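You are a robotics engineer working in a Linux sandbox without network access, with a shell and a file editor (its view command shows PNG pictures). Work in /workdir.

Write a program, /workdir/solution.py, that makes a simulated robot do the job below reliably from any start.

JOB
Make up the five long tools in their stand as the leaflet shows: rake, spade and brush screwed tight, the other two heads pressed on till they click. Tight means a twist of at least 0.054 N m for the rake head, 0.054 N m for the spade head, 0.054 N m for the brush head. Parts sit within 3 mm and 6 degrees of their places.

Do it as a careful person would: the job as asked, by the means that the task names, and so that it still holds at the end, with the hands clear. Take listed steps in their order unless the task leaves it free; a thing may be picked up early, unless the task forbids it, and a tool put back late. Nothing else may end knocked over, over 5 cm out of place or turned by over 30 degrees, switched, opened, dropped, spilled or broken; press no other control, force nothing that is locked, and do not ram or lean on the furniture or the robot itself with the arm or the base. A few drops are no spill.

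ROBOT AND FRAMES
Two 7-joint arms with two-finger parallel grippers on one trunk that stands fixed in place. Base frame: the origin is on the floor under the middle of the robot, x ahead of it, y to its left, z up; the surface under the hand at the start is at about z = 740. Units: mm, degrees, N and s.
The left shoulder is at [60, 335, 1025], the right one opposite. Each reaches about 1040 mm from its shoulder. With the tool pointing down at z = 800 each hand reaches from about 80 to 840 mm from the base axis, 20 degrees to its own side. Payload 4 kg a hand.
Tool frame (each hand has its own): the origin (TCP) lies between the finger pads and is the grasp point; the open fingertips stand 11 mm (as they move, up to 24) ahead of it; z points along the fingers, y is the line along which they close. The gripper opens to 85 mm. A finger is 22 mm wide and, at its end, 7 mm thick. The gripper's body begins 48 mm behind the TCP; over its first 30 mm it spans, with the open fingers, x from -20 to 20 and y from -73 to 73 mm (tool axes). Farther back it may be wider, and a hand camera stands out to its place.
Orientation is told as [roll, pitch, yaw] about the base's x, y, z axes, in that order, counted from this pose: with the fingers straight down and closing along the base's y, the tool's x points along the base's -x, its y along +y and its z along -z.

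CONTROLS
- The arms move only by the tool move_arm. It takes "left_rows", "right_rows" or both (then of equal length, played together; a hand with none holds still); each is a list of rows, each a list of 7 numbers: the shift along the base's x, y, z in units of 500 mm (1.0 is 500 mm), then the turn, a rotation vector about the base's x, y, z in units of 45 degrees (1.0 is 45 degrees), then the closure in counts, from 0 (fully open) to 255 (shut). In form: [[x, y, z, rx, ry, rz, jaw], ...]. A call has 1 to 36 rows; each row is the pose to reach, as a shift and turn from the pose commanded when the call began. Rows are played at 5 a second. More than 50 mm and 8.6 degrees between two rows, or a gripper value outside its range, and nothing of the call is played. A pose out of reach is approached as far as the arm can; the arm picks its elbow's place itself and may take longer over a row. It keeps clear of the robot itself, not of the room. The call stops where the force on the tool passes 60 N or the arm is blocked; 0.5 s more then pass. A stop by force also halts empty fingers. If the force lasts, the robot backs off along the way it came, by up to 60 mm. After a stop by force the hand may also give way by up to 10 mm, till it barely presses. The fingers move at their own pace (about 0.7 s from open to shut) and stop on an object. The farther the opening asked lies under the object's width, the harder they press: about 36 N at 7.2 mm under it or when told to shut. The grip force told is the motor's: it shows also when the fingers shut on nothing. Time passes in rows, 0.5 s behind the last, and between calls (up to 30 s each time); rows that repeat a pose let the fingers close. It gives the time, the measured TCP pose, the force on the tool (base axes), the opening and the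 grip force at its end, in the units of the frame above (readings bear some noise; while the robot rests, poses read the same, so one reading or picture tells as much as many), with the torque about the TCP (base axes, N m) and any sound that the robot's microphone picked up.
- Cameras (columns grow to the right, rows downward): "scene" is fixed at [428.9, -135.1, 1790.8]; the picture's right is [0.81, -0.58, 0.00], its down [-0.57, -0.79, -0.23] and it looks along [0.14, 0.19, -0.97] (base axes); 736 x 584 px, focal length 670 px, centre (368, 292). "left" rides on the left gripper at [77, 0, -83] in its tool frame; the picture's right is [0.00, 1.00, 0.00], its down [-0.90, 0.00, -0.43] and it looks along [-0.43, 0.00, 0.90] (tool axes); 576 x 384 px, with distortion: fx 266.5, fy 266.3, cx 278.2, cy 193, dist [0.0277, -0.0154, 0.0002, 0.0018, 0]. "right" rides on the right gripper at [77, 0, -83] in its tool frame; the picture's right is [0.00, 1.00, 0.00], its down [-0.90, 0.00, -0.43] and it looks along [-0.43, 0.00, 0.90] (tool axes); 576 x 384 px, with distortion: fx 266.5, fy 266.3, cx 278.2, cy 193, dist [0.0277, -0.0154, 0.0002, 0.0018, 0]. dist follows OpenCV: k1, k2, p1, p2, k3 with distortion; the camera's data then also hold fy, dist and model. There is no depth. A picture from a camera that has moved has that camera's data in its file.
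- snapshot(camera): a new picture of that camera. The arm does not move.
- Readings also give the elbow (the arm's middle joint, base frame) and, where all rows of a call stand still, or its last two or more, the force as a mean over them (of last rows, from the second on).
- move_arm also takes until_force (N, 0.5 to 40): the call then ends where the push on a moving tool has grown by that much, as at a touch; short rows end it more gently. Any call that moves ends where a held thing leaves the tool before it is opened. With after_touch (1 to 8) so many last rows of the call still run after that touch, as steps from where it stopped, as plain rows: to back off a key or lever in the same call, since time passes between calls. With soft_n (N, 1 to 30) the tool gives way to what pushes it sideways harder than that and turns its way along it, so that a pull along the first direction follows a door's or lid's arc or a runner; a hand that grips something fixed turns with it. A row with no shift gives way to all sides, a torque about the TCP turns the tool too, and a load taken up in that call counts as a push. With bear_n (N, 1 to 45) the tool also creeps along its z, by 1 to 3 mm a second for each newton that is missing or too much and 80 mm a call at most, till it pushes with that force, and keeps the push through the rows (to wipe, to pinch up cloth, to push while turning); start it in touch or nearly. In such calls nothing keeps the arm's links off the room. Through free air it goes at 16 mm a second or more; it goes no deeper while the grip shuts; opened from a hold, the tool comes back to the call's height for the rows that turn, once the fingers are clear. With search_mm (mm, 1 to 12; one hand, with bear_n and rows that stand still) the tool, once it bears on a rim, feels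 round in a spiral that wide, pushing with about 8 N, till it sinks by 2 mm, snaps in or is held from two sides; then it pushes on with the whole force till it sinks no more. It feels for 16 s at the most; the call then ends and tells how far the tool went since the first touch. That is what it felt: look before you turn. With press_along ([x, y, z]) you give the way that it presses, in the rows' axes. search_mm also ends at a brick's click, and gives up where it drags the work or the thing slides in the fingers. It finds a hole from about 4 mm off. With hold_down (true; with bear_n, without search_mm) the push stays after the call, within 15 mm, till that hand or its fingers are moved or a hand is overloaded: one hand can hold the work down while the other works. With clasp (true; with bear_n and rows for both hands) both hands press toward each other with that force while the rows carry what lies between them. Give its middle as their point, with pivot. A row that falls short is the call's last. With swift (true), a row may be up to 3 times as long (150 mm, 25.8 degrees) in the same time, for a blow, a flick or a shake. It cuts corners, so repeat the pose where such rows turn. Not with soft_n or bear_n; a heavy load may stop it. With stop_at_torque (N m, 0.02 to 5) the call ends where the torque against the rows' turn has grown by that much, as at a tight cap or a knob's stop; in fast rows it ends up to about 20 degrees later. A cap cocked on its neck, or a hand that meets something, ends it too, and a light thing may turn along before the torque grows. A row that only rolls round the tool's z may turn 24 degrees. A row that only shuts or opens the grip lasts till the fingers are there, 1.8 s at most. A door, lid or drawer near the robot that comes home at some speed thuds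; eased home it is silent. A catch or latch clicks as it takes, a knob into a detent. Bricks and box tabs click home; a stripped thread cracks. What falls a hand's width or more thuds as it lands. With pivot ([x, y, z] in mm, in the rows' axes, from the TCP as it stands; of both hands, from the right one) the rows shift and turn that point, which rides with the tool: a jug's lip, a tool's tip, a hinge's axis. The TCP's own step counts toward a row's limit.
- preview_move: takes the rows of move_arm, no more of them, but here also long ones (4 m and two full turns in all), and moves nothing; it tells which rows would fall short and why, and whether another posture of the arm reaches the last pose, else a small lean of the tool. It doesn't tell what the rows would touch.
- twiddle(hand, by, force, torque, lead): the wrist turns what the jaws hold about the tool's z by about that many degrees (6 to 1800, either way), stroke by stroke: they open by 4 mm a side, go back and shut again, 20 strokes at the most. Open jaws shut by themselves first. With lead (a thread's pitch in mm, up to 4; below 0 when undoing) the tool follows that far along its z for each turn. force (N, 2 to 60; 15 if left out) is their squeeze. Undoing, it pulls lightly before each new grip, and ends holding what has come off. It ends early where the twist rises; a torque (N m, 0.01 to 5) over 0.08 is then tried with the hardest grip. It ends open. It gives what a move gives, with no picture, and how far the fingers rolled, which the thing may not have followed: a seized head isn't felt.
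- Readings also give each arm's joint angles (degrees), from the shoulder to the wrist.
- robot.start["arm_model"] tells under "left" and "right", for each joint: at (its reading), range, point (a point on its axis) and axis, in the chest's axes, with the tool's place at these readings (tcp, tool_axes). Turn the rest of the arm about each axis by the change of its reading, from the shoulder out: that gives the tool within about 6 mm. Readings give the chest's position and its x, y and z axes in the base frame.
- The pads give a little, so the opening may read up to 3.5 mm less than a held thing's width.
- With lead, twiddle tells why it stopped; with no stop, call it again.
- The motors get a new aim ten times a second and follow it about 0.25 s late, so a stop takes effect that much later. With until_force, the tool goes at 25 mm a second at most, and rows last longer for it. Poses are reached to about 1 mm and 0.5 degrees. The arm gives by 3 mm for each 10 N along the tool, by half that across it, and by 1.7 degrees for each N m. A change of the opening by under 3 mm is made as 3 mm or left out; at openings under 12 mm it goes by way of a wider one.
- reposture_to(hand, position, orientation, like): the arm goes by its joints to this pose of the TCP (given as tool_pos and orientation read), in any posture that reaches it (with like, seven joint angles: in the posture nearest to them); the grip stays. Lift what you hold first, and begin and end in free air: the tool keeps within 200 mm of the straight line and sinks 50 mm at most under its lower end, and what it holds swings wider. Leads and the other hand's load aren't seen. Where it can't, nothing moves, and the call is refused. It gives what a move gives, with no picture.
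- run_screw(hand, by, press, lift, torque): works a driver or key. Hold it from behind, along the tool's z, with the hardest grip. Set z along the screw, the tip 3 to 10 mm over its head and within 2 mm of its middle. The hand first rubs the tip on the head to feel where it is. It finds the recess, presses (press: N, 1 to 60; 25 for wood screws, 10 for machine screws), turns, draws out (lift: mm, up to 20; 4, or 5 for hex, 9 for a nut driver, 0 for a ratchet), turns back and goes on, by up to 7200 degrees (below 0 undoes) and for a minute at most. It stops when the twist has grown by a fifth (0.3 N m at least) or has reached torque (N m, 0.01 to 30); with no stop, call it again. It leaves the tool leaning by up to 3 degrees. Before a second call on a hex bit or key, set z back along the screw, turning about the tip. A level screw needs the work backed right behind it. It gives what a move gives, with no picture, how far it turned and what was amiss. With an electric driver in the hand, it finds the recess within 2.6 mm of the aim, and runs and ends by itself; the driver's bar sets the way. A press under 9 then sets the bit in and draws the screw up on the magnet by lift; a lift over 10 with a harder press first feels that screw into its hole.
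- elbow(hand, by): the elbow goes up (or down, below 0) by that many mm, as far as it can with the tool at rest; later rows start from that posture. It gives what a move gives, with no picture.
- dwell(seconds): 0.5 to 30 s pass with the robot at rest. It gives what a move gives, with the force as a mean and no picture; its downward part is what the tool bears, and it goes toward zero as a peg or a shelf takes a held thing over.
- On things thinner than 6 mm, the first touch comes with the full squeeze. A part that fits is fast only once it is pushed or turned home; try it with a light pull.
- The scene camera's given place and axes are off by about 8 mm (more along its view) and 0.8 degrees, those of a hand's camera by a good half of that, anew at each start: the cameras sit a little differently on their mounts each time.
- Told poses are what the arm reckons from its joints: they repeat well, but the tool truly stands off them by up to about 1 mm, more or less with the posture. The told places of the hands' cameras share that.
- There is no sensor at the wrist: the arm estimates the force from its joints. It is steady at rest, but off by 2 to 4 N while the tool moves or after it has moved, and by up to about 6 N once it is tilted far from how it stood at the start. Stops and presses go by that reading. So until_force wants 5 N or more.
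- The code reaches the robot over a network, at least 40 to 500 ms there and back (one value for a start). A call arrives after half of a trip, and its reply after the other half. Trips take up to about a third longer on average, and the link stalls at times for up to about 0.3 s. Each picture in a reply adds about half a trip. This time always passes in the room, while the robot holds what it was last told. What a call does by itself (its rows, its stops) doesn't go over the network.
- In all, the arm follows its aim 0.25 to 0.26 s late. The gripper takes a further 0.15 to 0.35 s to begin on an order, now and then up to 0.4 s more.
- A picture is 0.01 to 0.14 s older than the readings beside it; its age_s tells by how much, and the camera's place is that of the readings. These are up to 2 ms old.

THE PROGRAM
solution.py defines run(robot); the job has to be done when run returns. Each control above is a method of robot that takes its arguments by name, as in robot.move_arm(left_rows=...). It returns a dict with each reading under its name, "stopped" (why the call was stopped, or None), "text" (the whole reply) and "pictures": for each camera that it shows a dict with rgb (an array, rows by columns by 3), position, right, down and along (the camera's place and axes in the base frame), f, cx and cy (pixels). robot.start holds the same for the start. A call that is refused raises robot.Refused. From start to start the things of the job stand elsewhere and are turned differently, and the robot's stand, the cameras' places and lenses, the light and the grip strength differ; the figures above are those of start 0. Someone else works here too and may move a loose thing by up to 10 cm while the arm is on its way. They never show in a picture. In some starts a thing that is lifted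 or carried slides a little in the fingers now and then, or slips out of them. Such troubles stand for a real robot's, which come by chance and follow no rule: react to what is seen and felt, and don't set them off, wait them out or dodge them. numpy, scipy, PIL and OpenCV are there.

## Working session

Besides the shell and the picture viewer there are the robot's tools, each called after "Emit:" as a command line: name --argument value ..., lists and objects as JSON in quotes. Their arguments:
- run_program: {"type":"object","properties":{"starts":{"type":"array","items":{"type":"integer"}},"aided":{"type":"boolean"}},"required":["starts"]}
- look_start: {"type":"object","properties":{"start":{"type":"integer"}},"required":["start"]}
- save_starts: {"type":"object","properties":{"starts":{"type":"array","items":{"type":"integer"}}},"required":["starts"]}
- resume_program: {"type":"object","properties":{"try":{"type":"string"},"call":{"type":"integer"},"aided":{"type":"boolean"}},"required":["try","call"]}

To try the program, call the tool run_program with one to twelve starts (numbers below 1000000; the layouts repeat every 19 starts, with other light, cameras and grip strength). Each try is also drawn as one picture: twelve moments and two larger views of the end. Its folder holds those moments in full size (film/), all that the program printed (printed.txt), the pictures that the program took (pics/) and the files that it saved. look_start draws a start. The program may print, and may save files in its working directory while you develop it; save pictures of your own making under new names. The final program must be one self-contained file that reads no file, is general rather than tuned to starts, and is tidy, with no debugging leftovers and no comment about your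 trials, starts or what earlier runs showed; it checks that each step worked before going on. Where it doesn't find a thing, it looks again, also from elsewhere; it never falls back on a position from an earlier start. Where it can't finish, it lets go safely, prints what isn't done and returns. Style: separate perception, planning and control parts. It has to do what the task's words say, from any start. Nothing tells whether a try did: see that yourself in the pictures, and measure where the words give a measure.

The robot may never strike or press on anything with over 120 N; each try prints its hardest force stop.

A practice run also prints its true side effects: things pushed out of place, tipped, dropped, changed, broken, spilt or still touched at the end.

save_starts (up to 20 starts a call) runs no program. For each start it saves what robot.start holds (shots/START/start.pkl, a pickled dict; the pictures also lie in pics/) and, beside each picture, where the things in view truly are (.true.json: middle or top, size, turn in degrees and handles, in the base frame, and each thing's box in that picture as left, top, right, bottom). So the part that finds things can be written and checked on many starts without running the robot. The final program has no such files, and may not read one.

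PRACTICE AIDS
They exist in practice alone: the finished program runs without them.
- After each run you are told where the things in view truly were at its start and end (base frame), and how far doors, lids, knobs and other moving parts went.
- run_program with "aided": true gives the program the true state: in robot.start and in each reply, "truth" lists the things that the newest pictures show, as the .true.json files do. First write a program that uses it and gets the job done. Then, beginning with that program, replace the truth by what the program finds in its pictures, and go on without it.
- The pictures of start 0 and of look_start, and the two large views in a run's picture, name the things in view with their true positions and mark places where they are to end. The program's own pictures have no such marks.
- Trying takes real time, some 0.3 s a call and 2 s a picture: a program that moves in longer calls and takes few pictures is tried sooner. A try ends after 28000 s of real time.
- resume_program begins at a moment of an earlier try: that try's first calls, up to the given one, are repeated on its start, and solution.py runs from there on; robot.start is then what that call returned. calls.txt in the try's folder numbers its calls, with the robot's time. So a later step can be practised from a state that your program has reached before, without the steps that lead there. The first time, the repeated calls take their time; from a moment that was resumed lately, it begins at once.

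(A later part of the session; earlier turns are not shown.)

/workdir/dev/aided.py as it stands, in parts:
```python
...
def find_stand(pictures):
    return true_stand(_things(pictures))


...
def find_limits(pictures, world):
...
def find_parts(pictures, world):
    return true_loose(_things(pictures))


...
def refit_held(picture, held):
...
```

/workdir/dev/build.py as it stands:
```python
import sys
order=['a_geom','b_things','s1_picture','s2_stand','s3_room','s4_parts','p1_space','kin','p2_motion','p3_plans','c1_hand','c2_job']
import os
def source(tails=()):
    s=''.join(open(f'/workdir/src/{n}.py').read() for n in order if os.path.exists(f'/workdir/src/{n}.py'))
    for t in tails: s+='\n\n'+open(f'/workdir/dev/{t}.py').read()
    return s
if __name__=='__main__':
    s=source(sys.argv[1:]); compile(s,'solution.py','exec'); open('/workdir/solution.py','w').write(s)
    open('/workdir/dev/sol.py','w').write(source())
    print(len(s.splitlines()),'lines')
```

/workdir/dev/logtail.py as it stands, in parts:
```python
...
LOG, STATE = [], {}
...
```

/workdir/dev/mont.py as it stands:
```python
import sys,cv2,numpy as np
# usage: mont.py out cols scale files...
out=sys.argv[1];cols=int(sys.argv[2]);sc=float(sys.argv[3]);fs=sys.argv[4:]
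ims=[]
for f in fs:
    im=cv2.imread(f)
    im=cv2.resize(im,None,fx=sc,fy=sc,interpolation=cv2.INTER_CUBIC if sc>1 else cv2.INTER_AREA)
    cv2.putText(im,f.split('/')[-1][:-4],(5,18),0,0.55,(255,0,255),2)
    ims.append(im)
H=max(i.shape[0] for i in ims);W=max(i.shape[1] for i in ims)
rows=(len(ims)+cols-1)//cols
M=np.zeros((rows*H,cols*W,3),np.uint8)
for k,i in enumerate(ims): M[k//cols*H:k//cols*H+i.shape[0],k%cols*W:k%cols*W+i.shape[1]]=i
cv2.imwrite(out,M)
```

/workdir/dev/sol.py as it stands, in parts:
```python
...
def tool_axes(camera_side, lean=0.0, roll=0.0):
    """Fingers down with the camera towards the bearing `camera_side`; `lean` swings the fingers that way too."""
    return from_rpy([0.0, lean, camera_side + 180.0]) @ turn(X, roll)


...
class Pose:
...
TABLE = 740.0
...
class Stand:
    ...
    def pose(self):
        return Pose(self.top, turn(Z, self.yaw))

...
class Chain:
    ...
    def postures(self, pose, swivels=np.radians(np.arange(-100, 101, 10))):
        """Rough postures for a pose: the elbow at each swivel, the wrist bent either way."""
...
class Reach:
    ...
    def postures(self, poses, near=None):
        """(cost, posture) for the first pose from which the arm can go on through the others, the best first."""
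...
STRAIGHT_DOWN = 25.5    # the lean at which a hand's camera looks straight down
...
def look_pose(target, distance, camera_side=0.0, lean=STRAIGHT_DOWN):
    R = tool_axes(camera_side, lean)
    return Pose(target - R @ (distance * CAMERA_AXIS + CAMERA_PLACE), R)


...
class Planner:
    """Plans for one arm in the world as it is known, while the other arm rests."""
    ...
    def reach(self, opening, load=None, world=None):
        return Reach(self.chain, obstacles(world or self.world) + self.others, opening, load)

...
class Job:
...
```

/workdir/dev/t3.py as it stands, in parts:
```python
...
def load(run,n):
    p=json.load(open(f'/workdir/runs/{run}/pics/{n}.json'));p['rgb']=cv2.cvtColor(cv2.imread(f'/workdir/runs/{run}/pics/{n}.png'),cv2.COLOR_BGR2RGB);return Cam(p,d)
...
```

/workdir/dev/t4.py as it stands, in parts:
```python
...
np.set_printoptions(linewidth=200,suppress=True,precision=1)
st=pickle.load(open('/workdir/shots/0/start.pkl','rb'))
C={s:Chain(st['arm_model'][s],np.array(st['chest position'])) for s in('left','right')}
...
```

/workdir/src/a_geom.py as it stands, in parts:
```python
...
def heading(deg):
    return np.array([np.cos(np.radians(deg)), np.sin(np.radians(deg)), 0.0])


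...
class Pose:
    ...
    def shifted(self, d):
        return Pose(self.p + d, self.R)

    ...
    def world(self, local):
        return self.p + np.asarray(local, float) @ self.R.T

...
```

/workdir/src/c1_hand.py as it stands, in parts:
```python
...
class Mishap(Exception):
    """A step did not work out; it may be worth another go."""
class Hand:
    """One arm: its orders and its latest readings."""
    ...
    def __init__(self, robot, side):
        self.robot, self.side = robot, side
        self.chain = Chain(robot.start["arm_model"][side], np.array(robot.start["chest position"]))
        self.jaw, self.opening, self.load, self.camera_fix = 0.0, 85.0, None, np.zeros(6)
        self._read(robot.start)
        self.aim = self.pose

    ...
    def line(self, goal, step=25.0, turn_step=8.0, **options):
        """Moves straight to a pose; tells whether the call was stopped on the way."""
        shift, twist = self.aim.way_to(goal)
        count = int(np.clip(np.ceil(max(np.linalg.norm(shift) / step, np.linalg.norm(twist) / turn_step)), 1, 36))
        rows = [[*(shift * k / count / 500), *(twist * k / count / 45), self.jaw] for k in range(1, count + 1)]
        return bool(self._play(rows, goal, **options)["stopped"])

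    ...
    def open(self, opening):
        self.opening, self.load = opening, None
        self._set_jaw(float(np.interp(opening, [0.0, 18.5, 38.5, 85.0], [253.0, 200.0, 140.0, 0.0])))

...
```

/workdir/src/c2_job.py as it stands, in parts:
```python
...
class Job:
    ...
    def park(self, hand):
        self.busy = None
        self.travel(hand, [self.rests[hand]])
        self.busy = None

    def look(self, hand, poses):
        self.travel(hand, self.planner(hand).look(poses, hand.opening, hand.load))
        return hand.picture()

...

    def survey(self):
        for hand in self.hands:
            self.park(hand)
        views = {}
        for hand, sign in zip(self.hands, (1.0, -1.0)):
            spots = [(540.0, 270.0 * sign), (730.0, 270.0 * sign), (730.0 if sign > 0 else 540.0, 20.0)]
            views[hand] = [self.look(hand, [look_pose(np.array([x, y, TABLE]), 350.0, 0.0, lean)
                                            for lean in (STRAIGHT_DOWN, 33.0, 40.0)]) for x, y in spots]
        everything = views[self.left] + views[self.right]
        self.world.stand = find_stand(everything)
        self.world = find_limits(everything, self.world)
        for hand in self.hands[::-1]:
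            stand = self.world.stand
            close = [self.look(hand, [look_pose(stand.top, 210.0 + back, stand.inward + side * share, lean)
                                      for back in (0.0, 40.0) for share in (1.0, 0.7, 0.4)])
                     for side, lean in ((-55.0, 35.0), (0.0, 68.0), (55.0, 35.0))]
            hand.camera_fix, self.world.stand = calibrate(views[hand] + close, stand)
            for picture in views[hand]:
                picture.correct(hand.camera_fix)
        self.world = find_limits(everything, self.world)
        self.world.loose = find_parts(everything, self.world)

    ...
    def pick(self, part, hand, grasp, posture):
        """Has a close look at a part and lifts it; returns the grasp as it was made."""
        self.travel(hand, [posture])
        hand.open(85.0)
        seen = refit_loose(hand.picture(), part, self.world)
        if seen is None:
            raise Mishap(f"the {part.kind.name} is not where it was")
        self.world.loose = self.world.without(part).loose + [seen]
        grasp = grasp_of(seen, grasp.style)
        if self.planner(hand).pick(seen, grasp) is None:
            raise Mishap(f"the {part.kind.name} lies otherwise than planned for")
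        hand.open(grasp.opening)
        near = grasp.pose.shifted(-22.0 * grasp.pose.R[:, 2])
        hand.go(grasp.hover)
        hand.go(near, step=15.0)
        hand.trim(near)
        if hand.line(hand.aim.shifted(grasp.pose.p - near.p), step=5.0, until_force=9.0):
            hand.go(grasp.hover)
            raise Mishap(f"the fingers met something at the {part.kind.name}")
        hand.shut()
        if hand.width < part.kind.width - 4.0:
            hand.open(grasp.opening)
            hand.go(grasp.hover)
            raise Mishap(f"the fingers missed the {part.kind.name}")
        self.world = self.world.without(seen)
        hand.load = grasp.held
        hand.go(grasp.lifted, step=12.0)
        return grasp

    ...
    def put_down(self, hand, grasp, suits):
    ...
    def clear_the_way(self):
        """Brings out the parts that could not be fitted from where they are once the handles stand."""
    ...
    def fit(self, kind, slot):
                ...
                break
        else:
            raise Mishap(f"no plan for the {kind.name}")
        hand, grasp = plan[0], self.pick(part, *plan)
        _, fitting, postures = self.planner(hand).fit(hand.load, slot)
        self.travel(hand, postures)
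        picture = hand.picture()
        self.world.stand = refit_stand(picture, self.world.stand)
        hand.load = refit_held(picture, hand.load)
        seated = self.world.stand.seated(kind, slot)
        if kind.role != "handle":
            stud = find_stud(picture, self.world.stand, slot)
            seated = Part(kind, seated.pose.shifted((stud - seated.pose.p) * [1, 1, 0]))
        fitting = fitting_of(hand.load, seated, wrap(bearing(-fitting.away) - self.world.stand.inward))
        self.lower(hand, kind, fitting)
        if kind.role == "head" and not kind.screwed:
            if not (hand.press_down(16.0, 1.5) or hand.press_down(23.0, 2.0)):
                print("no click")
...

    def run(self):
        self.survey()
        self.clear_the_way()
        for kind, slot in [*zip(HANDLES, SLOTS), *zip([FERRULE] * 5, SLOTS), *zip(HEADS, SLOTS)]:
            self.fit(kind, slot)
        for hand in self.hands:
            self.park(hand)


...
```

```bash
cd /workdir/runs/019_start0; python ../../dev/mont.py ../../dev/m0.png 3 0.85 $(ls pics/*.png | head -12); python ../../dev/mont.py ../../dev/m1.png 3 0.85 $(ls pics/*.png | tail -n +13 | head -12); ls pics | wc -l
```

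```text
58
```

View /workdir/dev/m0.png

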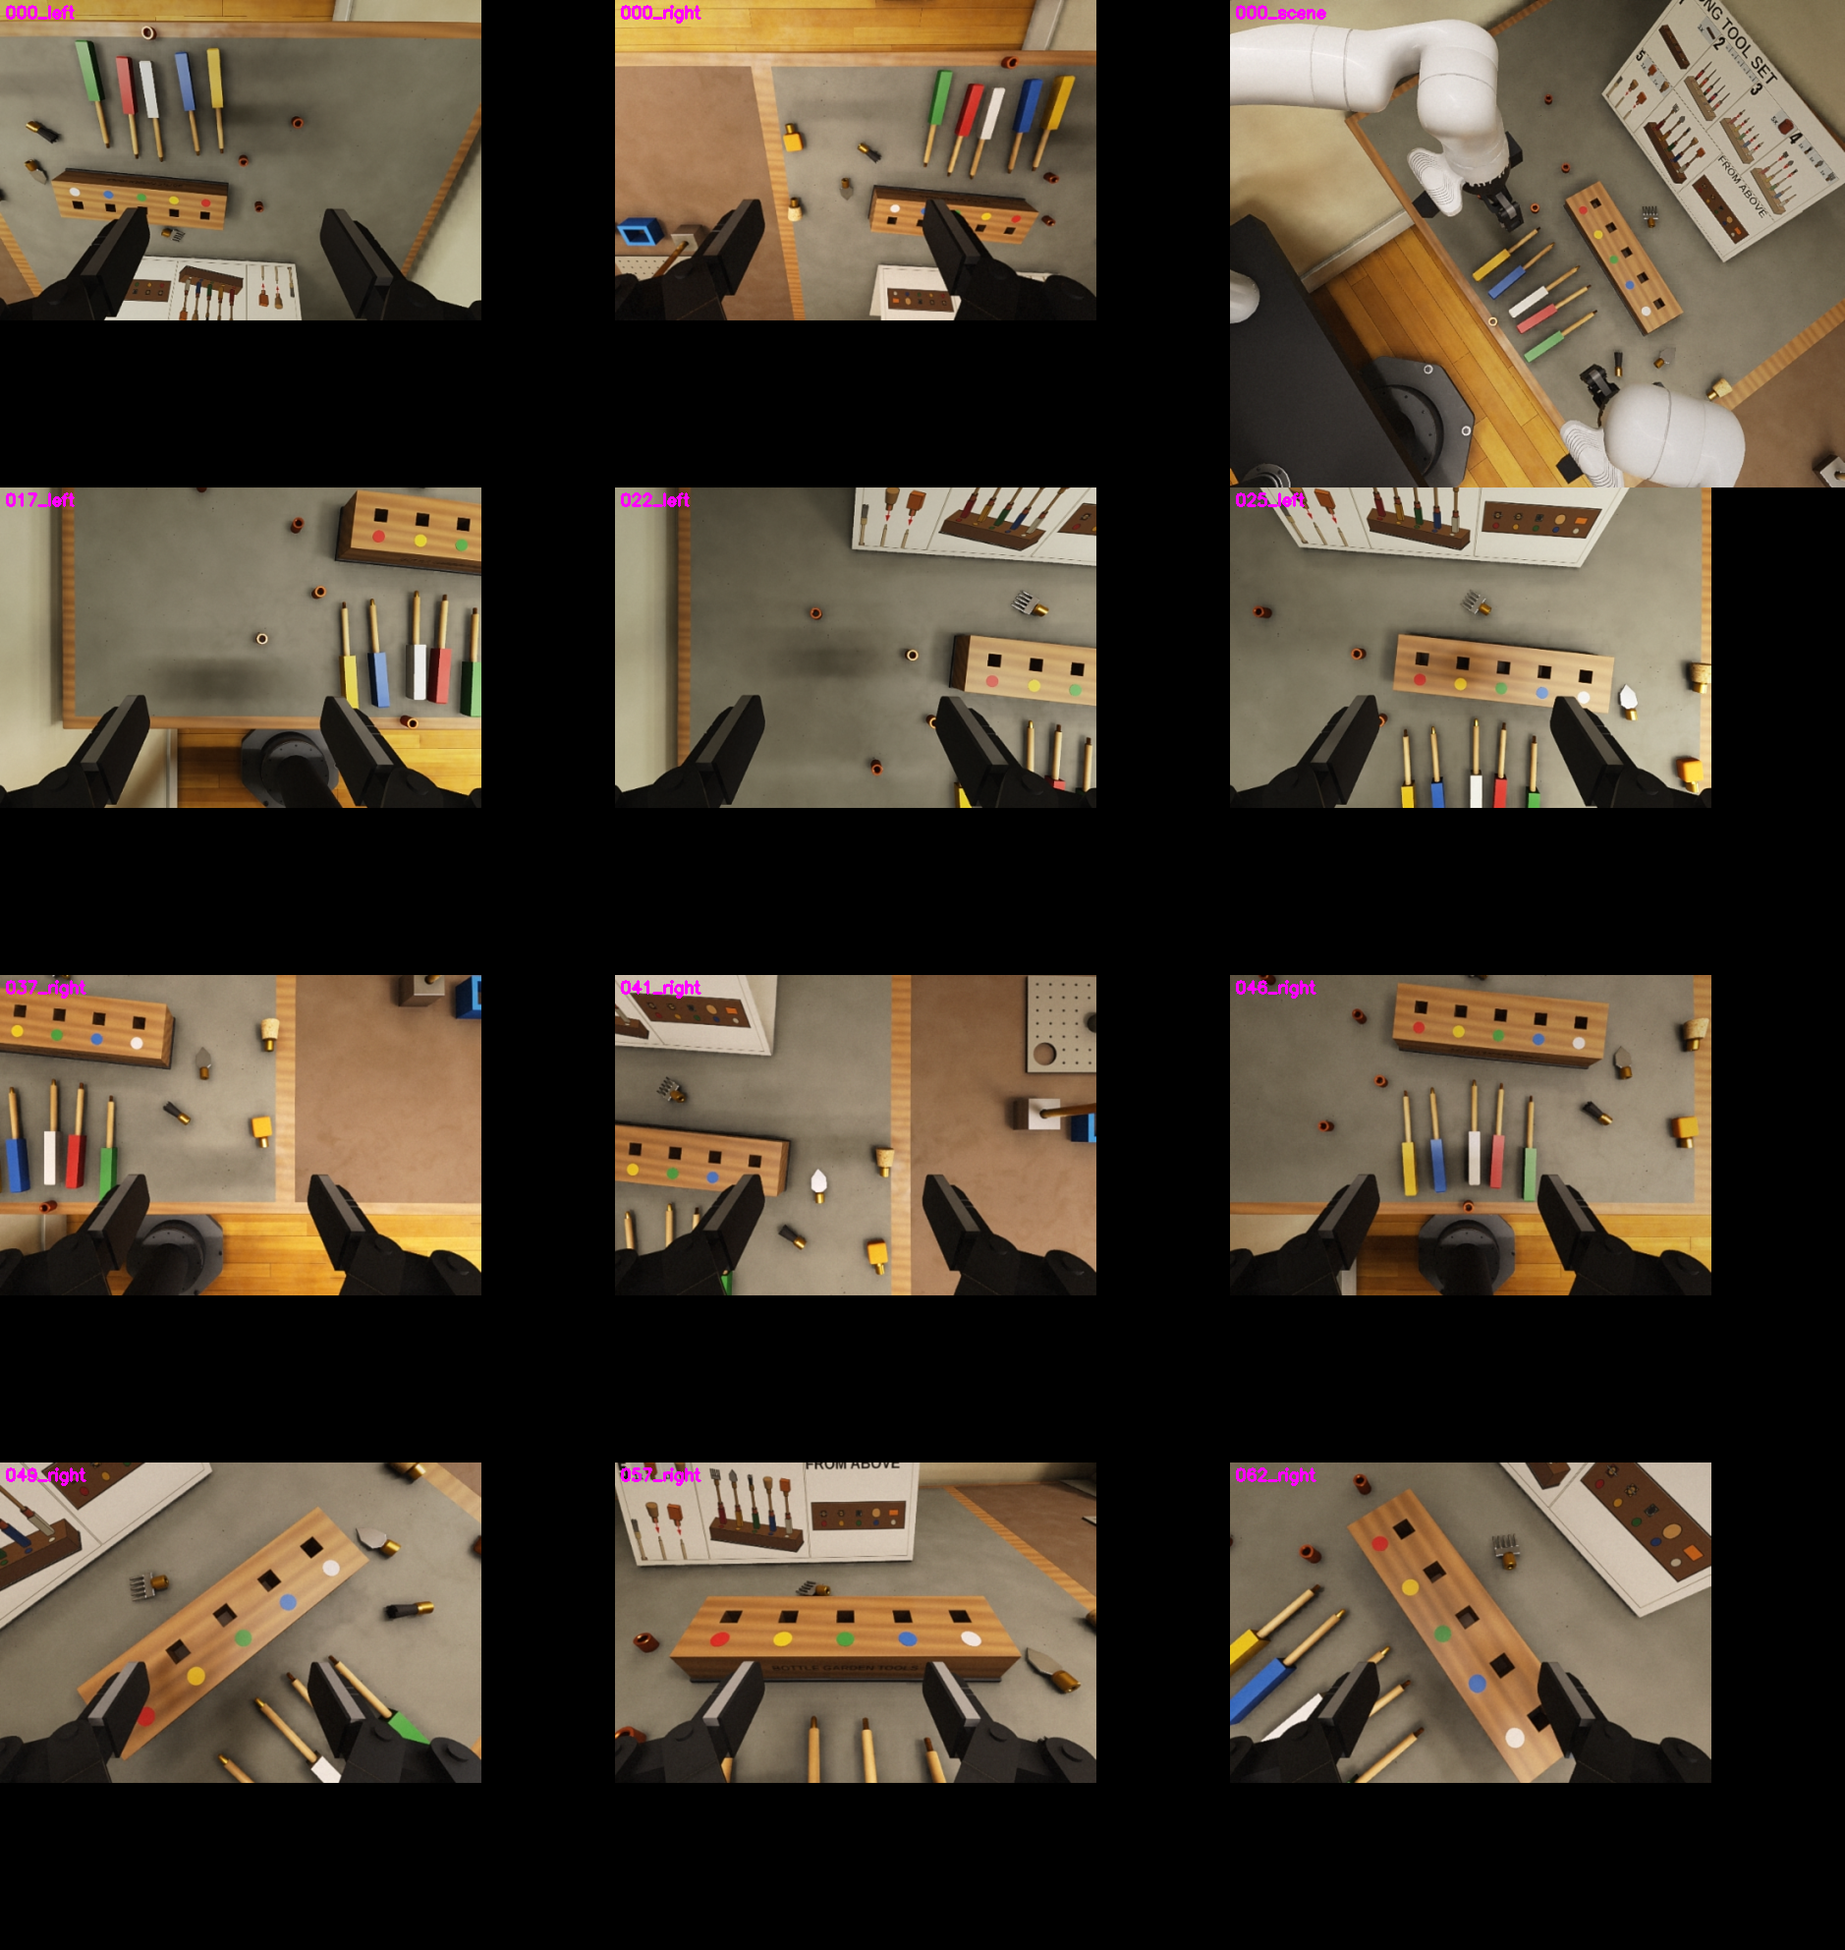

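View /workdir/dev/m1.png

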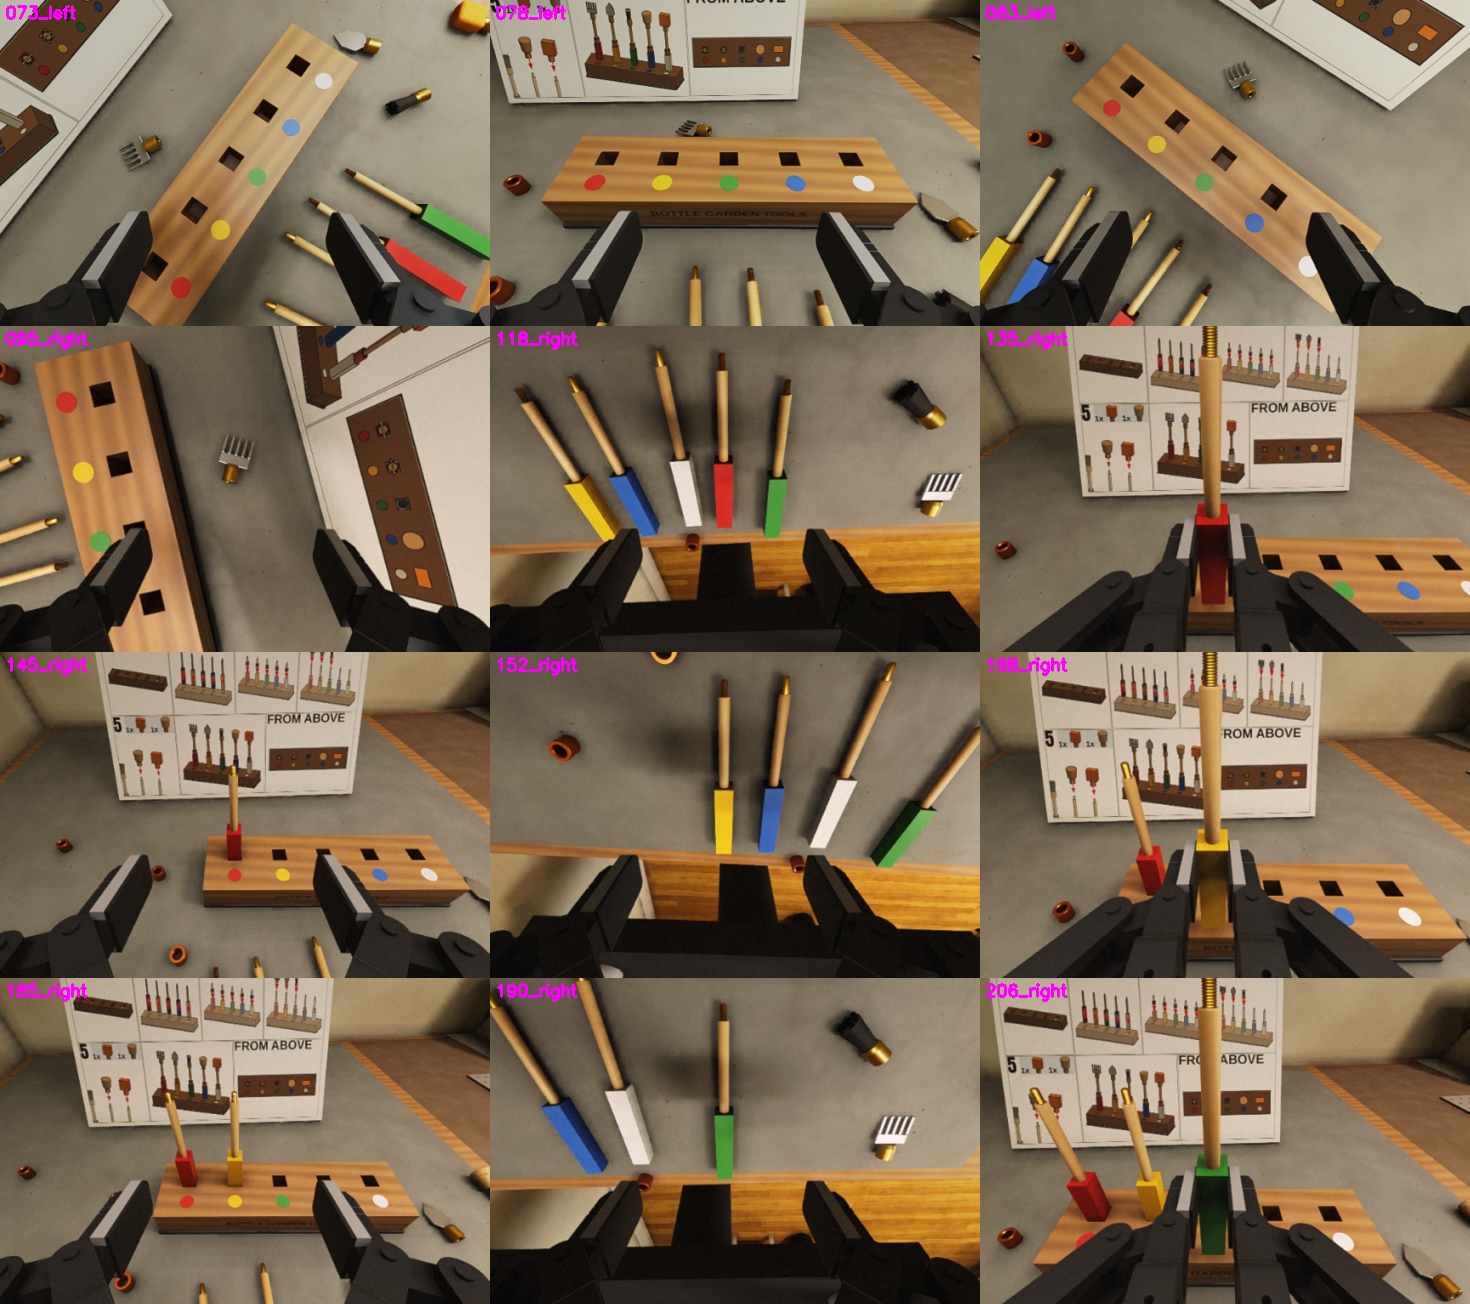

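```bash
cd /workdir/src && python - <<'E'
s=open('c2_job.py').read()
a=s.index('    def survey(self):'); b=s.index('        for hand in self.hands[::-1]:')
s=s[:a]+'''    def look_round(self):
        """Pictures of the whole mat from above, by hand."""
        views = {}
        for hand in sorted(self.hands, key=lambda hand: hand is not self.busy):
            sign = np.sign(hand.chain.shoulder[1])
            spots = [(540.0, 270.0 * sign), (730.0, 270.0 * sign), (730.0 if sign > 0 else 540.0, 20.0)]
            views[hand] = [self.look(hand, [look_pose(np.array([x, y, TABLE]), height, 0.0, lean)
                                            for height in (350.0, 400.0) for lean in (STRAIGHT_DOWN, 33.0, 40.0)])
                           for x, y in spots]
        return views

    def survey(self):
        for hand in self.hands:
            self.park(hand)
        views = self.look_round()
        everything = views[self.left] + views[self.right]
        self.world.stand = find_stand(everything)
        self.world = find_limits(everything, self.world)
'''+s[b:]
s=s.replace('''        self.clear_the_way()
''','''        self.attempt(self.clear_the_way)
''').replace('''            self.fit(kind, slot)
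        for hand''','''            self.attempt(self.fit, kind, slot)
        for hand''')
s=s.replace('''    def run(self):''','''    def attempt(self, step, *what):
        for _ in range(3):
            try:
                return step(*what)
            except Mishap as mishap:
                print(f"Trying again: {mishap}.")
                hand = self.busy
                if hand is not None and hand.load is not None and hand.width > 5.0:
                    self.put_down(hand, self.grasp, lambda there: True)
                if hand is not None:
                    hand.open(85.0)
                views = self.look_round()
                everything = views[self.left] + views[self.right]
                self.world.stand = find_stand(everything)
                self.world.loose = find_parts(everything, self.world)

    def run(self):''')
s=s.replace('''        hand.load = grasp.held
''','''        hand.load, self.grasp = grasp.held, grasp
''').replace('-22.0 * grasp.pose.R[:, 2]','-30.0 * grasp.pose.R[:, 2]')
s=s.replace('''        hand.load = refit_held(picture, hand.load)
''','''        if hand.width < kind.width - 4.0:
            raise Mishap(f"the {kind.name} slipped out")
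        hand.load = refit_held(picture, hand.load)
''')
open('c2_job.py','w').write(s)
E
cd ../dev; python build.py truthw aided logtail
```

```text
1266 lines
```

Emit:
run_program --starts '[0]' --aided true

```text
start 0: the program ran to its end; ended at 1641 s after 906 calls; force stops 0; side effects: none; picture: runs/020_start0/film.png
truly, at the start (base frame, mm): tool stand middle [697.0, -33.0, 761.0], turned -96.0 degrees; red tool handle middle [540.0, -37.0, 748.0], turned -94.0 degrees; ferrule middle [721.0, 176.0, 747.0], turned -27.0 degrees; yellow tool handle middle [529.0, 101.0, 748.0], turned -86.0 degrees; ferrule middle [782.0, 318.0, 747.0], turned -53.0 degrees; green tool handle middle [520.0, -84.0, 748.0], turned -92.0 degrees; ferrule middle [431.0, 9.0, 747.0], turned -123.0 degrees; blue tool handle middle [533.0, 58.0, 748.0], turned -85.0 degrees; ferrule middle [622.0, 143.0, 747.0], turned -64.0 degrees; white tool handle middle [545.0, 0.0, 748.0], turned -90.0 degrees; ferrule middle [553.0, 227.0, 747.0], turned 42.0 degrees; rake head middle [797.0, -1.0, 745.0], turned 146.0 degrees; spade head middle [652.0, -228.0, 745.0], turned 94.0 degrees; brush head middle [572.0, -188.0, 747.0], turned 147.0 degrees; tamper head middle [689.0, -328.0, 751.0], turned 179.0 degrees; wiper head middle [544.0, -318.0, 748.0], turned 98.0 degrees
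truly, at the end (base frame, mm): tool stand middle [697.0, -33.0, 761.0], turned -96.0 degrees; red tool handle middle [716.0, 76.0, 830.0], turned -96.0 degrees; ferrule middle [716.0, 75.0, 837.0], turned -34.0 degrees; yellow tool handle middle [711.0, 20.0, 830.0], turned -96.0 degrees; ferrule middle [693.0, -144.0, 837.0], turned -89.0 degrees; green tool handle middle [705.0, -35.0, 830.0], turned -96.0 degrees; ferrule middle [704.0, -35.0, 837.0], turned -130.0 degrees; blue tool handle middle [699.0, -89.0, 830.0], turned -96.0 degrees; ferrule middle [710.0, 20.0, 837.0], turned -70.0 degrees; white tool handle middle [694.0, -144.0, 830.0], turned -96.0 degrees; ferrule middle [699.0, -89.0, 837.0], turned 21.0 degrees; rake head middle [716.0, 76.0, 925.0], turned 86.0 degrees; spade head middle [711.0, 20.0, 929.0], turned 84.0 degrees; brush head middle [705.0, -35.0, 923.0], turned 162.0 degrees; tamper head middle [690.0, -331.0, 751.0], turned -123.0 degrees; wiper head middle [693.0, -144.0, 923.0], turned 84.0 degrees
4]
[668.7 s, cpu 11, pic 43] fit rake 0
[668.7 s, cpu 11, pic 43] pick rake [ 481. -243.  745.] right [0.0, -12.0, 0.0, 6.0]
      in hand: off [ 0.4 -0.5  0.5] tilt 1 width 14.0
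      stud: centre off [-0.5 -0.6  0. ] tilt 0
   lowered rake 0 0 [0.6 0.5 2.7]
Trying again: the right hand did not get where it should.
[760.0 s, cpu 12, pic 51] fit rake 0
Trying again: no plan for the rake.
[803.3 s, cpu 12, pic 57] fit rake 0
Trying again: no plan for the rake.
[844.1 s, cpu 13, pic 63] fit spade 1
[844.1 s, cpu 13, pic 63] pick spade [ 652. -228.  745.] right [0.0, -12.0, 0.0, 6.0]
      in hand: off [-0.4 -0.5  0.7] tilt 1 width 14.0
      stud: centre off [-0.7 -0.9  0. ] tilt 0
   lowered spade 0 0 [ 0.4 -0.2  2.5]
Trying again: the right hand did not get where it should.
[944.8 s, cpu 14, pic 71] fit spade 1
Trying again: no plan for the spade.
[988.4 s, cpu 14, pic 77] fit spade 1
Trying again: no plan for the spade.
[1029.5 s, cpu 15, pic 83] fit brush 2
[1029.5 s, cpu 15, pic 83] pick brush [ 572. -188.  747.] right [0.0, -12.0, 0.0, 6.0]
      in hand: off [ 0.6  0.2 -0.6] tilt 1 width 13.6
      stud: centre off [ 0.  -0.2  0. ] tilt 0
   lowered brush 0 0 [ 0.9 -0.1  3.4]
Trying again: the right hand did not get where it should.
[1124.6 s, cpu 16, pic 91] fit brush 2
Trying again: no plan for the brush.
[1168.2 s, cpu 17, pic 97] fit brush 2
Trying again: no plan for the brush.
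[1208.9 s, cpu 17, pic 103] fit tamper 3
[1208.9 s, cpu 17, pic 103] pick tamper [ 689. -328.  751.] right [0.0, -12.0, 0.0, 6.0]
Trying again: the fingers met something at the tamper.
[1285.3 s, cpu 18, pic 110] fit tamper 3
[1285.3 s, cpu 18, pic 110] pick tamper [ 690. -332.  751.] right [0.0, -12.0, 0.0, 6.0]
Trying again: the fingers met something at the tamper.
[1365.1 s, cpu 19, pic 117] fit tamper 3
[1365.1 s, cpu 19, pic 117] pick tamper [ 690. -331.  751.] right [0.0, -12.0, 0.0, 6.0]
Trying again: the fingers met something at the tamper.
[1446.3 s, cpu 20, pic 124] fit wiper 4
[1446.3 s, cpu 20, pic 124] pick wiper [ 544. -318.  748.] right [0.0, -12.0, 0.0, 6.0]
      in hand: off [0.3 0.3 1.4] tilt 1 width 14.0
      stud: centre off [0.5 0.2 0. ] tilt 0
   lowered wiper 0 0 [0.9 0.3 3.6]
      heard snap at 1495.1
Trying again: the right hand did not get where it should.
[1546.5 s, cpu 21, pic 132] fit wiper 4
Trying again: no plan for the wiper.
[1590.1 s, cpu 22, pic 138] fit wiper 4
Trying again: no plan for the wiper.
end at 1641.4 s, cpu 23, 144 pictures
```

```bash
cd /workdir/runs/020_start0; sed -n 18,60p printed.txt | cut -c1-170; awk '$2>700 && $2<725' calls.txt; python ../../dev/mont.py ../../dev/m0.png 3 0.85 $(ls pics/*.png | tail -n +4| awk 'NR==35||NR==36||NR==37||NR==44||NR==45||NR==64||NR==65||NR==104||NR==126')
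```

```text
   lowered green handle 1 0 [-2.8  0.3  3.2]
[348.0 s, cpu 5, pic 22] fit blue handle 3
[348.0 s, cpu 5, pic 22] pick blue handle [533.  58. 748.] right [0.0, -12.0, 0.0, 6.0]
      in hand: off [-0.5 -0.2  0.3] tilt 0 width 16.1
   lowered blue handle 0 0 [ 0.3 -0.  -0.8]
[399.9 s, cpu 6, pic 25] fit white handle 4
[399.9 s, cpu 6, pic 25] pick white handle [545.   0. 748.] right [0.0, -12.0, 0.0, 6.0]
      in hand: off [-0.2 -0.4  0.7] tilt 0 width 16.1
   lowered white handle 0 0 [ 0.4 -0.2 -0.7]
[449.9 s, cpu 6, pic 28] fit ferrule 0
[449.9 s, cpu 7, pic 28] pick ferrule [721. 176. 748.] right [0.0, 38.0, 0.0, 7.0]
      in hand: off [ 0.5 -0.1 -0.3] tilt 0 width 16.1
      stud: centre off [-0.5 -0.6  0. ] tilt 0
   lowered ferrule 0 0 [ 0.3 -0.3 -0.2]
[492.6 s, cpu 7, pic 31] fit ferrule 1
[492.6 s, cpu 8, pic 31] pick ferrule [622. 143. 748.] right [0.0, 38.0, 0.0, 7.0]
      in hand: off [-0.2 -0.4 -0.3] tilt 0 width 16.1
      stud: centre off [-0.7 -0.9  0. ] tilt 0
   lowered ferrule 0 0 [-0.2  0.3  0.4]
[530.7 s, cpu 8, pic 34] fit ferrule 2
[530.7 s, cpu 9, pic 34] pick ferrule [431.   9. 748.] right [0.0, 38.0, 0.0, 7.0]
      in hand: off [-0.7  0.1 -0.5] tilt 1 width 15.6
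      stud: centre off [ 0.  -0.2  0. ] tilt 0
   lowered ferrule 0 0 [-0.2 -0.2  0.3]
[576.5 s, cpu 9, pic 37] fit ferrule 3
[576.5 s, cpu 10, pic 37] pick ferrule [553. 227. 748.] right [15.0, 38.0, 0.0, 7.0]
      in hand: off [ 0.6 -0.7 -0.2] tilt 0 width 16.1
      stud: centre off [-0.2 -0.5  0. ] tilt 0
   lowered ferrule 0 0 [0.1 0.4 0.3]
[620.3 s, cpu 10, pic 40] fit ferrule 4
[620.3 s, cpu 10, pic 40] pick ferrule [782. 318. 748.] right [30.0, 54.0, 0.0, 7.0]
      in hand: off [-0.8 -0.6 -0.2] tilt 0 width 16.1
      stud: centre off [0.5 0.2 0. ] tilt 0
   lowered ferrule 0 0 [ 0.2 -0.7  0.4]
[668.7 s, cpu 11, pic 43] fit rake 0
[668.7 s, cpu 11, pic 43] pick rake [ 481. -243.  745.] right [0.0, -12.0, 0.0, 6.0]
      in hand: off [ 0.4 -0.5  0.5] tilt 1 width 14.0
      stud: centre off [-0.5 -0.6  0. ] tilt 0
   lowered rake 0 0 [0.6 0.5 2.7]
Trying again: the right hand did not get where it should.
[760.0 s, cpu 12, pic 51] fit rake 0
Trying again: no plan for the rake.
[803.3 s, cpu 12, pic 57] fit rake 0
390 701.0 s reposture_to
391 702.3 s reposture_to
392 703.5 s dwell
393 703.8 s snapshot
394 705.4 s move_arm
395 706.3 s move_arm
396 708.2 s move_arm
397 710.0 s move_arm
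398 711.8 s move_arm
399 713.5 s move_arm
400 716.4 s reposture_to
401 719.4 s reposture_to
402 722.8 s reposture_to
403 724.0 s dwell
404 724.2 s snapshot
```

View /workdir/dev/m0.png

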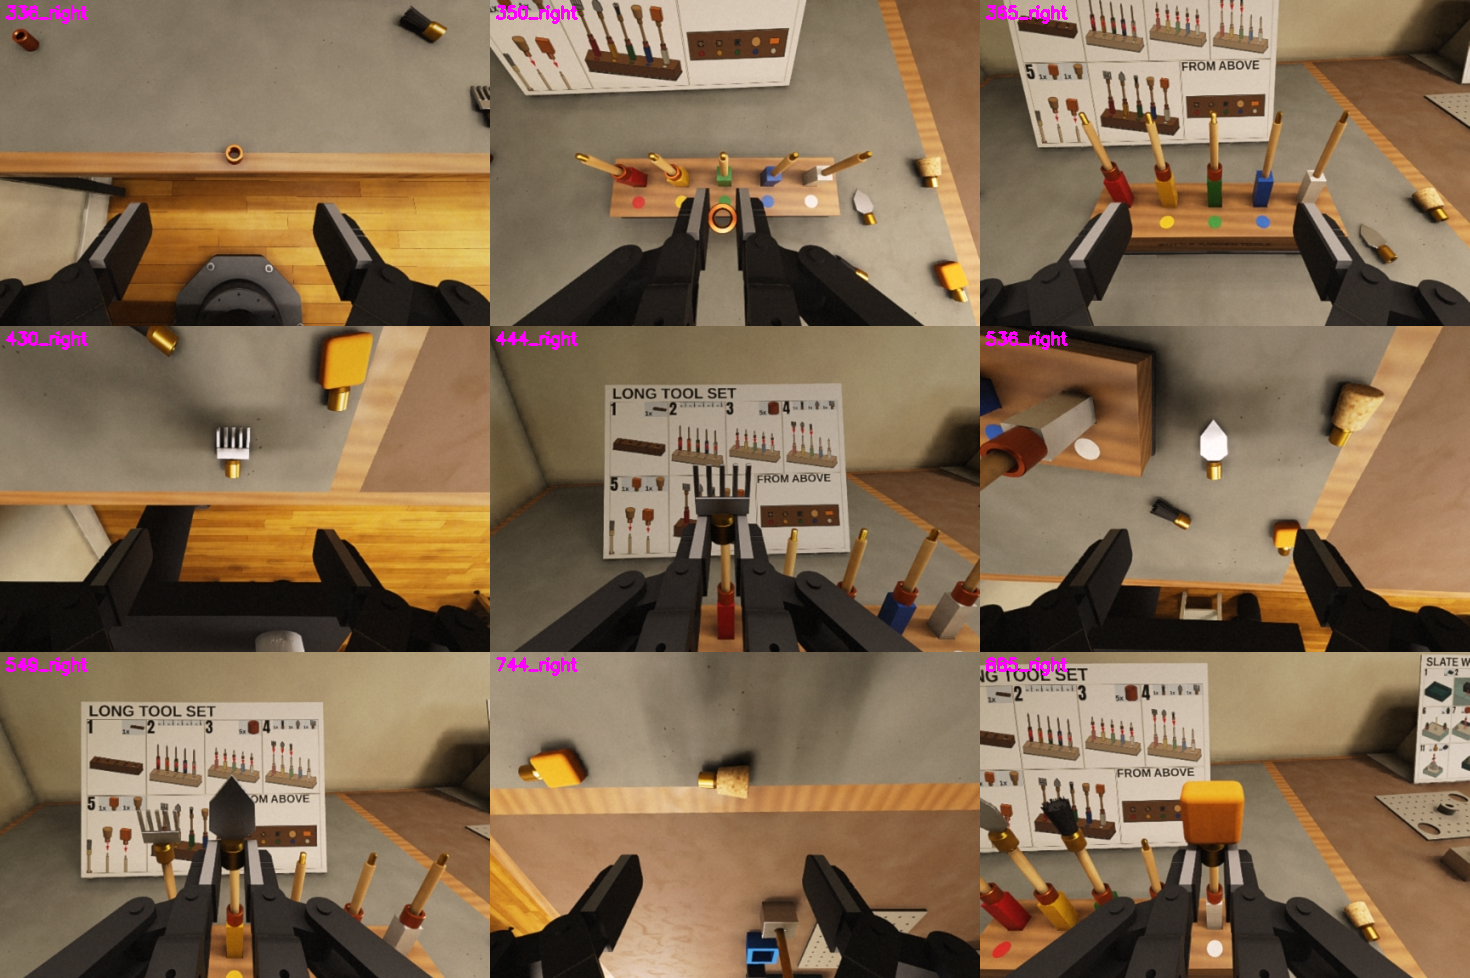

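```bash
cd /workdir/runs/020_start0; awk '$1>=443 && $1<=458' calls.txt; cd ../../dev; cat > exp1.py <<'E'
def run(robot):
    robot.start["arm_model"] = robot.start.get("arm_model") or pickle.loads(ARM)
    h = Hand(robot, "right")
    print(robot.start["text"])
    h.jaw = 255.0
    h.open(23.5)
    print(STATE["reply"]["text"])
    goal = h.aim.shifted(-60 * heading(-6) + 15 * Z)
    print(goal.p, h.line(goal, step=15.0))
    print(STATE["reply"]["text"])
E
python - <<'E'
import pickle
s=pickle.load(open('/workdir/shots/0/start.pkl','rb'))
open('/workdir/dev/arm0.py','w').write('ARM = '+repr(pickle.dumps(s['arm_model']))+'\n')
E
python build.py truthw aided logtail arm0 exp1
```

```text
443 793.4 s snapshot
444 796.0 s reposture_to
445 797.2 s dwell
446 797.5 s snapshot
447 799.8 s reposture_to
448 802.1 s reposture_to
449 803.3 s dwell
450 803.5 s snapshot
451 806.9 s reposture_to
452 808.1 s dwell
453 808.3 s snapshot
454 810.9 s reposture_to
455 812.1 s dwell
456 812.3 s snapshot
457 814.7 s reposture_to
458 817.0 s reposture_to
1281 lines
```

Emit:
resume_program --try "020_start0" --call 397 --aided true

```text
start 0: the program ran to its end; ended at 713 s after 2 calls; force stops 0; side effects: none; picture: runs/021_start0/film.png
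truly, at the start (base frame, mm): tool stand middle [697.0, -33.0, 761.0], turned -96.0 degrees; red tool handle middle [540.0, -37.0, 748.0], turned -94.0 degrees; ferrule middle [721.0, 176.0, 747.0], turned -27.0 degrees; yellow tool handle middle [529.0, 101.0, 748.0], turned -86.0 degrees; ferrule middle [782.0, 318.0, 747.0], turned -53.0 degrees; green tool handle middle [520.0, -84.0, 748.0], turned -92.0 degrees; ferrule middle [431.0, 9.0, 747.0], turned -123.0 degrees; blue tool handle middle [533.0, 58.0, 748.0], turned -85.0 degrees; ferrule middle [622.0, 143.0, 747.0], turned -64.0 degrees; white tool handle middle [545.0, 0.0, 748.0], turned -90.0 degrees; ferrule middle [553.0, 227.0, 747.0], turned 42.0 degrees; rake head middle [797.0, -1.0, 745.0], turned 146.0 degrees; spade head middle [652.0, -228.0, 745.0], turned 94.0 degrees; brush head middle [572.0, -188.0, 747.0], turned 147.0 degrees; tamper head middle [689.0, -328.0, 751.0], turned 179.0 degrees; wiper head middle [544.0, -318.0, 748.0], turned 98.0 degrees
truly, at the end (base frame, mm): tool stand middle [697.0, -33.0, 761.0], turned -96.0 degrees; red tool handle middle [716.0, 76.0, 830.0], turned -96.0 degrees; ferrule middle [716.0, 75.0, 837.0], turned -34.0 degrees; yellow tool handle middle [710.0, 20.0, 830.0], turned -96.0 degrees; ferrule middle [693.0, -144.0, 837.0], turned -89.0 degrees; green tool handle middle [705.0, -34.0, 830.0], turned -96.0 degrees; ferrule middle [704.0, -34.0, 837.0], turned -130.0 degrees; blue tool handle middle [699.0, -89.0, 830.0], turned -96.0 degrees; ferrule middle [710.0, 20.0, 837.0], turned -70.0 degrees; white tool handle middle [694.0, -143.0, 830.0], turned -96.0 degrees; ferrule middle [699.0, -89.0, 837.0], turned 21.0 degrees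; rake head middle [716.0, 76.0, 925.0], turned 86.0 degrees; spade head middle [652.0, -228.0, 745.0], turned 94.0 degrees; brush head middle [572.0, -188.0, 747.0], turned 147.0 degrees; tamper head middle [689.0, -328.0, 751.0], turned 179.0 degrees; wiper head middle [544.0, -318.0, 748.0], turned 98.0 degrees
time_s: 710.0
left_tool_pos: [399.9, 318.6, 1169.9]
left_orientation: [0.0, 25.7, 180.0]
left_wrist_force: [0.7, -0.8, 1.6]
left_mean force: [0.69, -0.9, 1.68]
left_torque: [0.26, 0.13, 0.14]
left_gripper_width: 85.1
left_grasp_force: 0.0
left_joint angles: [92.6, 34.3, 143.2, 102.8, -40.0, 87.9, 48.0]
left_elbow: [65.9, 88.9, 1369.9]
right_tool_pos: [696.5, 77.6, 907.2]
right_orientation: [-21.7, 89.4, 152.2]
right_wrist_force: [1.5, 2.3, 2.2]
right_mean force: [1.39, 2.29, 2.48]
right_torque: [0.14, 0.28, -0.32]
right_gripper_width: 23.9
right_grasp_force: 0.2
right_joint angles: [55.0, 68.1, 3.4, 81.7, -64.8, -72.3, 25.4]
right_elbow: [288.0, -12.9, 1181.9]
right joints allow a turn about the tool's z of: [290.0, -150.0]
chest position: [0.1, 0.0, 1024.8]
chest axes: [[1.0, 0.0, 0.0], [0.0, 1.0, 0.0], [0.0, 0.0, 1.0]]
time_s: 710.9
left_tool_pos: [399.9, 318.6, 1169.9]
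left_orientation: [0.0, 25.7, 180.0]
left_wrist_force: [0.8, -0.9, 1.6]
left_mean force: [0.71, -0.9, 1.72]
left_torque: [0.27, 0.15, 0.15]
left_gripper_width: 85.1
left_grasp_force: 0.0
left_joint angles: [92.6, 34.3, 143.2, 102.8, -40.0, 87.9, 48.0]
left_elbow: [65.9, 88.9, 1369.9]
right_tool_pos: [696.5, 77.7, 907.4]
right_orientation: [-23.0, 89.4, 150.9]
right_wrist_force: [1.4, 2.4, 2.2]
right_mean force: [1.45, 2.29, 2.22]
right_torque: [0.14, 0.27, -0.34]
right_gripper_width: 23.9
right_grasp_force: 0.0
right_joint angles: [55.0, 68.1, 3.4, 81.7, -64.8, -72.3, 25.4]
right_elbow: [288.0, -12.9, 1181.9]
right joints allow a turn about the tool's z of: [290.0, -150.0]
chest position: [0.1, 0.0, 1024.8]
chest axes: [[1.0, 0.0, 0.0], [0.0, 1.0, 0.0], [0.0, 0.0, 1.0]]
[636.82868628  83.8717078  922.2       ] False
time_s: 712.7
left_tool_pos: [399.9, 318.6, 1169.9]
left_orientation: [0.1, 25.7, -180.0]
left_wrist_force: [0.7, -1.0, 1.7]
left_torque: [0.27, 0.15, 0.16]
left_gripper_width: 85.1
left_grasp_force: 0.1
left_joint angles: [92.6, 34.3, 143.2, 102.8, -40.0, 87.9, 48.0]
left_elbow: [65.9, 88.9, 1369.9]
right_tool_pos: [636.6, 83.8, 918.1]
right_orientation: [10.7, 89.2, -175.3]
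right_wrist_force: [-0.6, 1.2, 1.0]
right_torque: [0.17, 0.15, -0.03]
right_gripper_width: 23.9
right_grasp_force: 0.0
right_joint angles: [59.8, 64.7, 1.7, 88.8, -68.4, -77.2, 24.0]
right_elbow: [256.0, -3.9, 1204.0]
right joints allow a turn about the tool's z of: [290.0, -150.0]
chest position: [0.1, 0.0, 1024.8]
chest axes: [[1.0, 0.0, 0.0], [0.0, 1.0, 0.0], [0.0, 0.0, 1.0]]
```

```bash
cd /workdir/runs/020_start0; head -12 printed.txt | cut -c1-200; cd /workdir/dev; cat > t7.py <<'E'
from sol import *
import pickle
class R: pass
for s in (0,5,7):
    r=R(); r.start=pickle.load(open(f'/workdir/shots/{s}/start.pkl','rb'))
    j=Job(r)
    for h in j.hands:
        print(s,h.side,h.q.round(),j.rests[h].round())
        pose=Pose(np.array([400.0, h.chain.shoulder[1] * .95, 1170.0]), tool_axes(0.0, STRAIGHT_DOWN))
        for c,q in Planner(h.chain,h.q,j.world).reach(85).postures([pose],h.q)[:6]: print('    ',round(c),q.round())
E
python t7.py
```

```text
[0.0 s, cpu 0, pic 0] survey 
[132.1 s, cpu 2, pic 12] move_aside rake
[132.1 s, cpu 2, pic 12] pick rake [797.  -1. 745.] right [0.0, 25.0, 15.0, 6.0]
[179.6 s, cpu 3, pic 13] fit red handle 0
[179.6 s, cpu 3, pic 13] pick red handle [540. -37. 748.] right [0.0, -12.0, 0.0, 4.0]
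      in hand: off [0.3 0.3 0.7] tilt 0 width 16.1
   lowered red handle 0 0 [-0.3  0.2 28.9]
   lowered red handle 1 0 [-1.7 -0.5 -0.5]
[235.1 s, cpu 4, pic 16] fit yellow handle 1
[235.1 s, cpu 4, pic 16] pick yellow handle [529. 101. 748.] right [0.0, -12.0, 0.0, 6.0]
      in hand: off [ 0.   0.1 -2. ] tilt 0 width 16.1
   lowered yellow handle 0 0 [-0.6 -0.  31.9]
0 left [  5.  33. -34.  71.  18.  81. 143.] [ 93.  34. 143. 103. -40.  88.  48.]
     87 [ 93.  34. 143. 103. -40.  88.  48.]
     88 [102.  30. 144. 103. -34.  82.  41.]
     90 [112.  26. 146. 103. -29.  78.  34.]
     91 [ 85.  38. 144. 103. -44.  94.  53.]
     94 [124.  22. 150. 102. -22.  74.  27.]
     105 [ 77.  42. 145. 103. -48. 100.  59.]
0 right [-23.  31. -60.  85.  27.  79. 142.] [ -89.   30. -133.  100.   40.   82.  -44.]
     77 [ -89.   30. -133.  100.   40.   82.  -44.]
     78 [ -99.   26. -134.  100.   33.   77.  -36.]
     78 [ -79.   35. -133.  100.   46.   88.  -51.]
     80 [-113.   21. -138.  101.   26.   72.  -27.]
     85 [ -71.   39. -135.  100.   51.   94.  -57.]
     85 [-129.   18. -146.  101.   17.   69.  -18.]
5 left [137. -45.  80.  88.  45.  99. 128.] [112.  26. 146. 103. -29.  78.  34.]
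     78 [112.  26. 146. 103. -29.  78.  34.]
     78 [102.  30. 144. 103. -34.  82.  41.]
     79 [124.  22. 150. 102. -22.  74.  27.]
     79 [ 93.  34. 143. 103. -40.  88.  48.]
     83 [ 85.  38. 143. 103. -44.  94.  54.]
     95 [139.  19. 157. 102. -15.  71.  19.]
5 right [ -0.  33. -39.  76.  20.  77. 142.] [ -89.   30. -133.  100.   40.   82.  -44.]
     83 [ -89.   30. -133.  100.   40.   82.  -44.]
     84 [ -99.   26. -134.  100.   33.   77.  -36.]
     84 [ -79.   35. -133.  100.   46.   88.  -51.]
     86 [-112.   21. -138.  101.   26.   72.  -27.]
     88 [ 93.  34. 143. 103. -40.  88.  48.]
     89 [102.  30. 144. 103. -34.  82.  41.]
7 left [  5.  34. -34.  74.  19.  78. 141.] [ 93.  34. 143. 103. -40.  88.  48.]
     87 [ 93.  34. 143. 103. -40.  88.  48.]
     88 [102.  30. 144. 103. -34.  82.  41.]
     90 [112.  26. 146. 103. -29.  78.  34.]
     91 [ 85.  38. 144. 103. -44.  94.  53.]
     93 [124.  22. 150. 102. -22.  74.  27.]
     104 [ 77.  42. 145. 103. -48. 100.  59.]
7 right [-29.  31. -69.  79.  28.  89. 143.] [ -89.   30. -133.  100.   40.   82.  -44.]
     76 [ -89.   30. -133.  100.   40.   82.  -44.]
     77 [ -79.   35. -133.  100.   46.   88.  -51.]
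     78 [ -99.   26. -134.  100.   33.   77.  -36.]
     80 [-113.   21. -138.  101.   26.   72.  -27.]
     83 [ -71.   39. -135.  100.   51.   94.  -57.]
     86 [-130.   18. -146.  101.   17.   70.  -18.]
```

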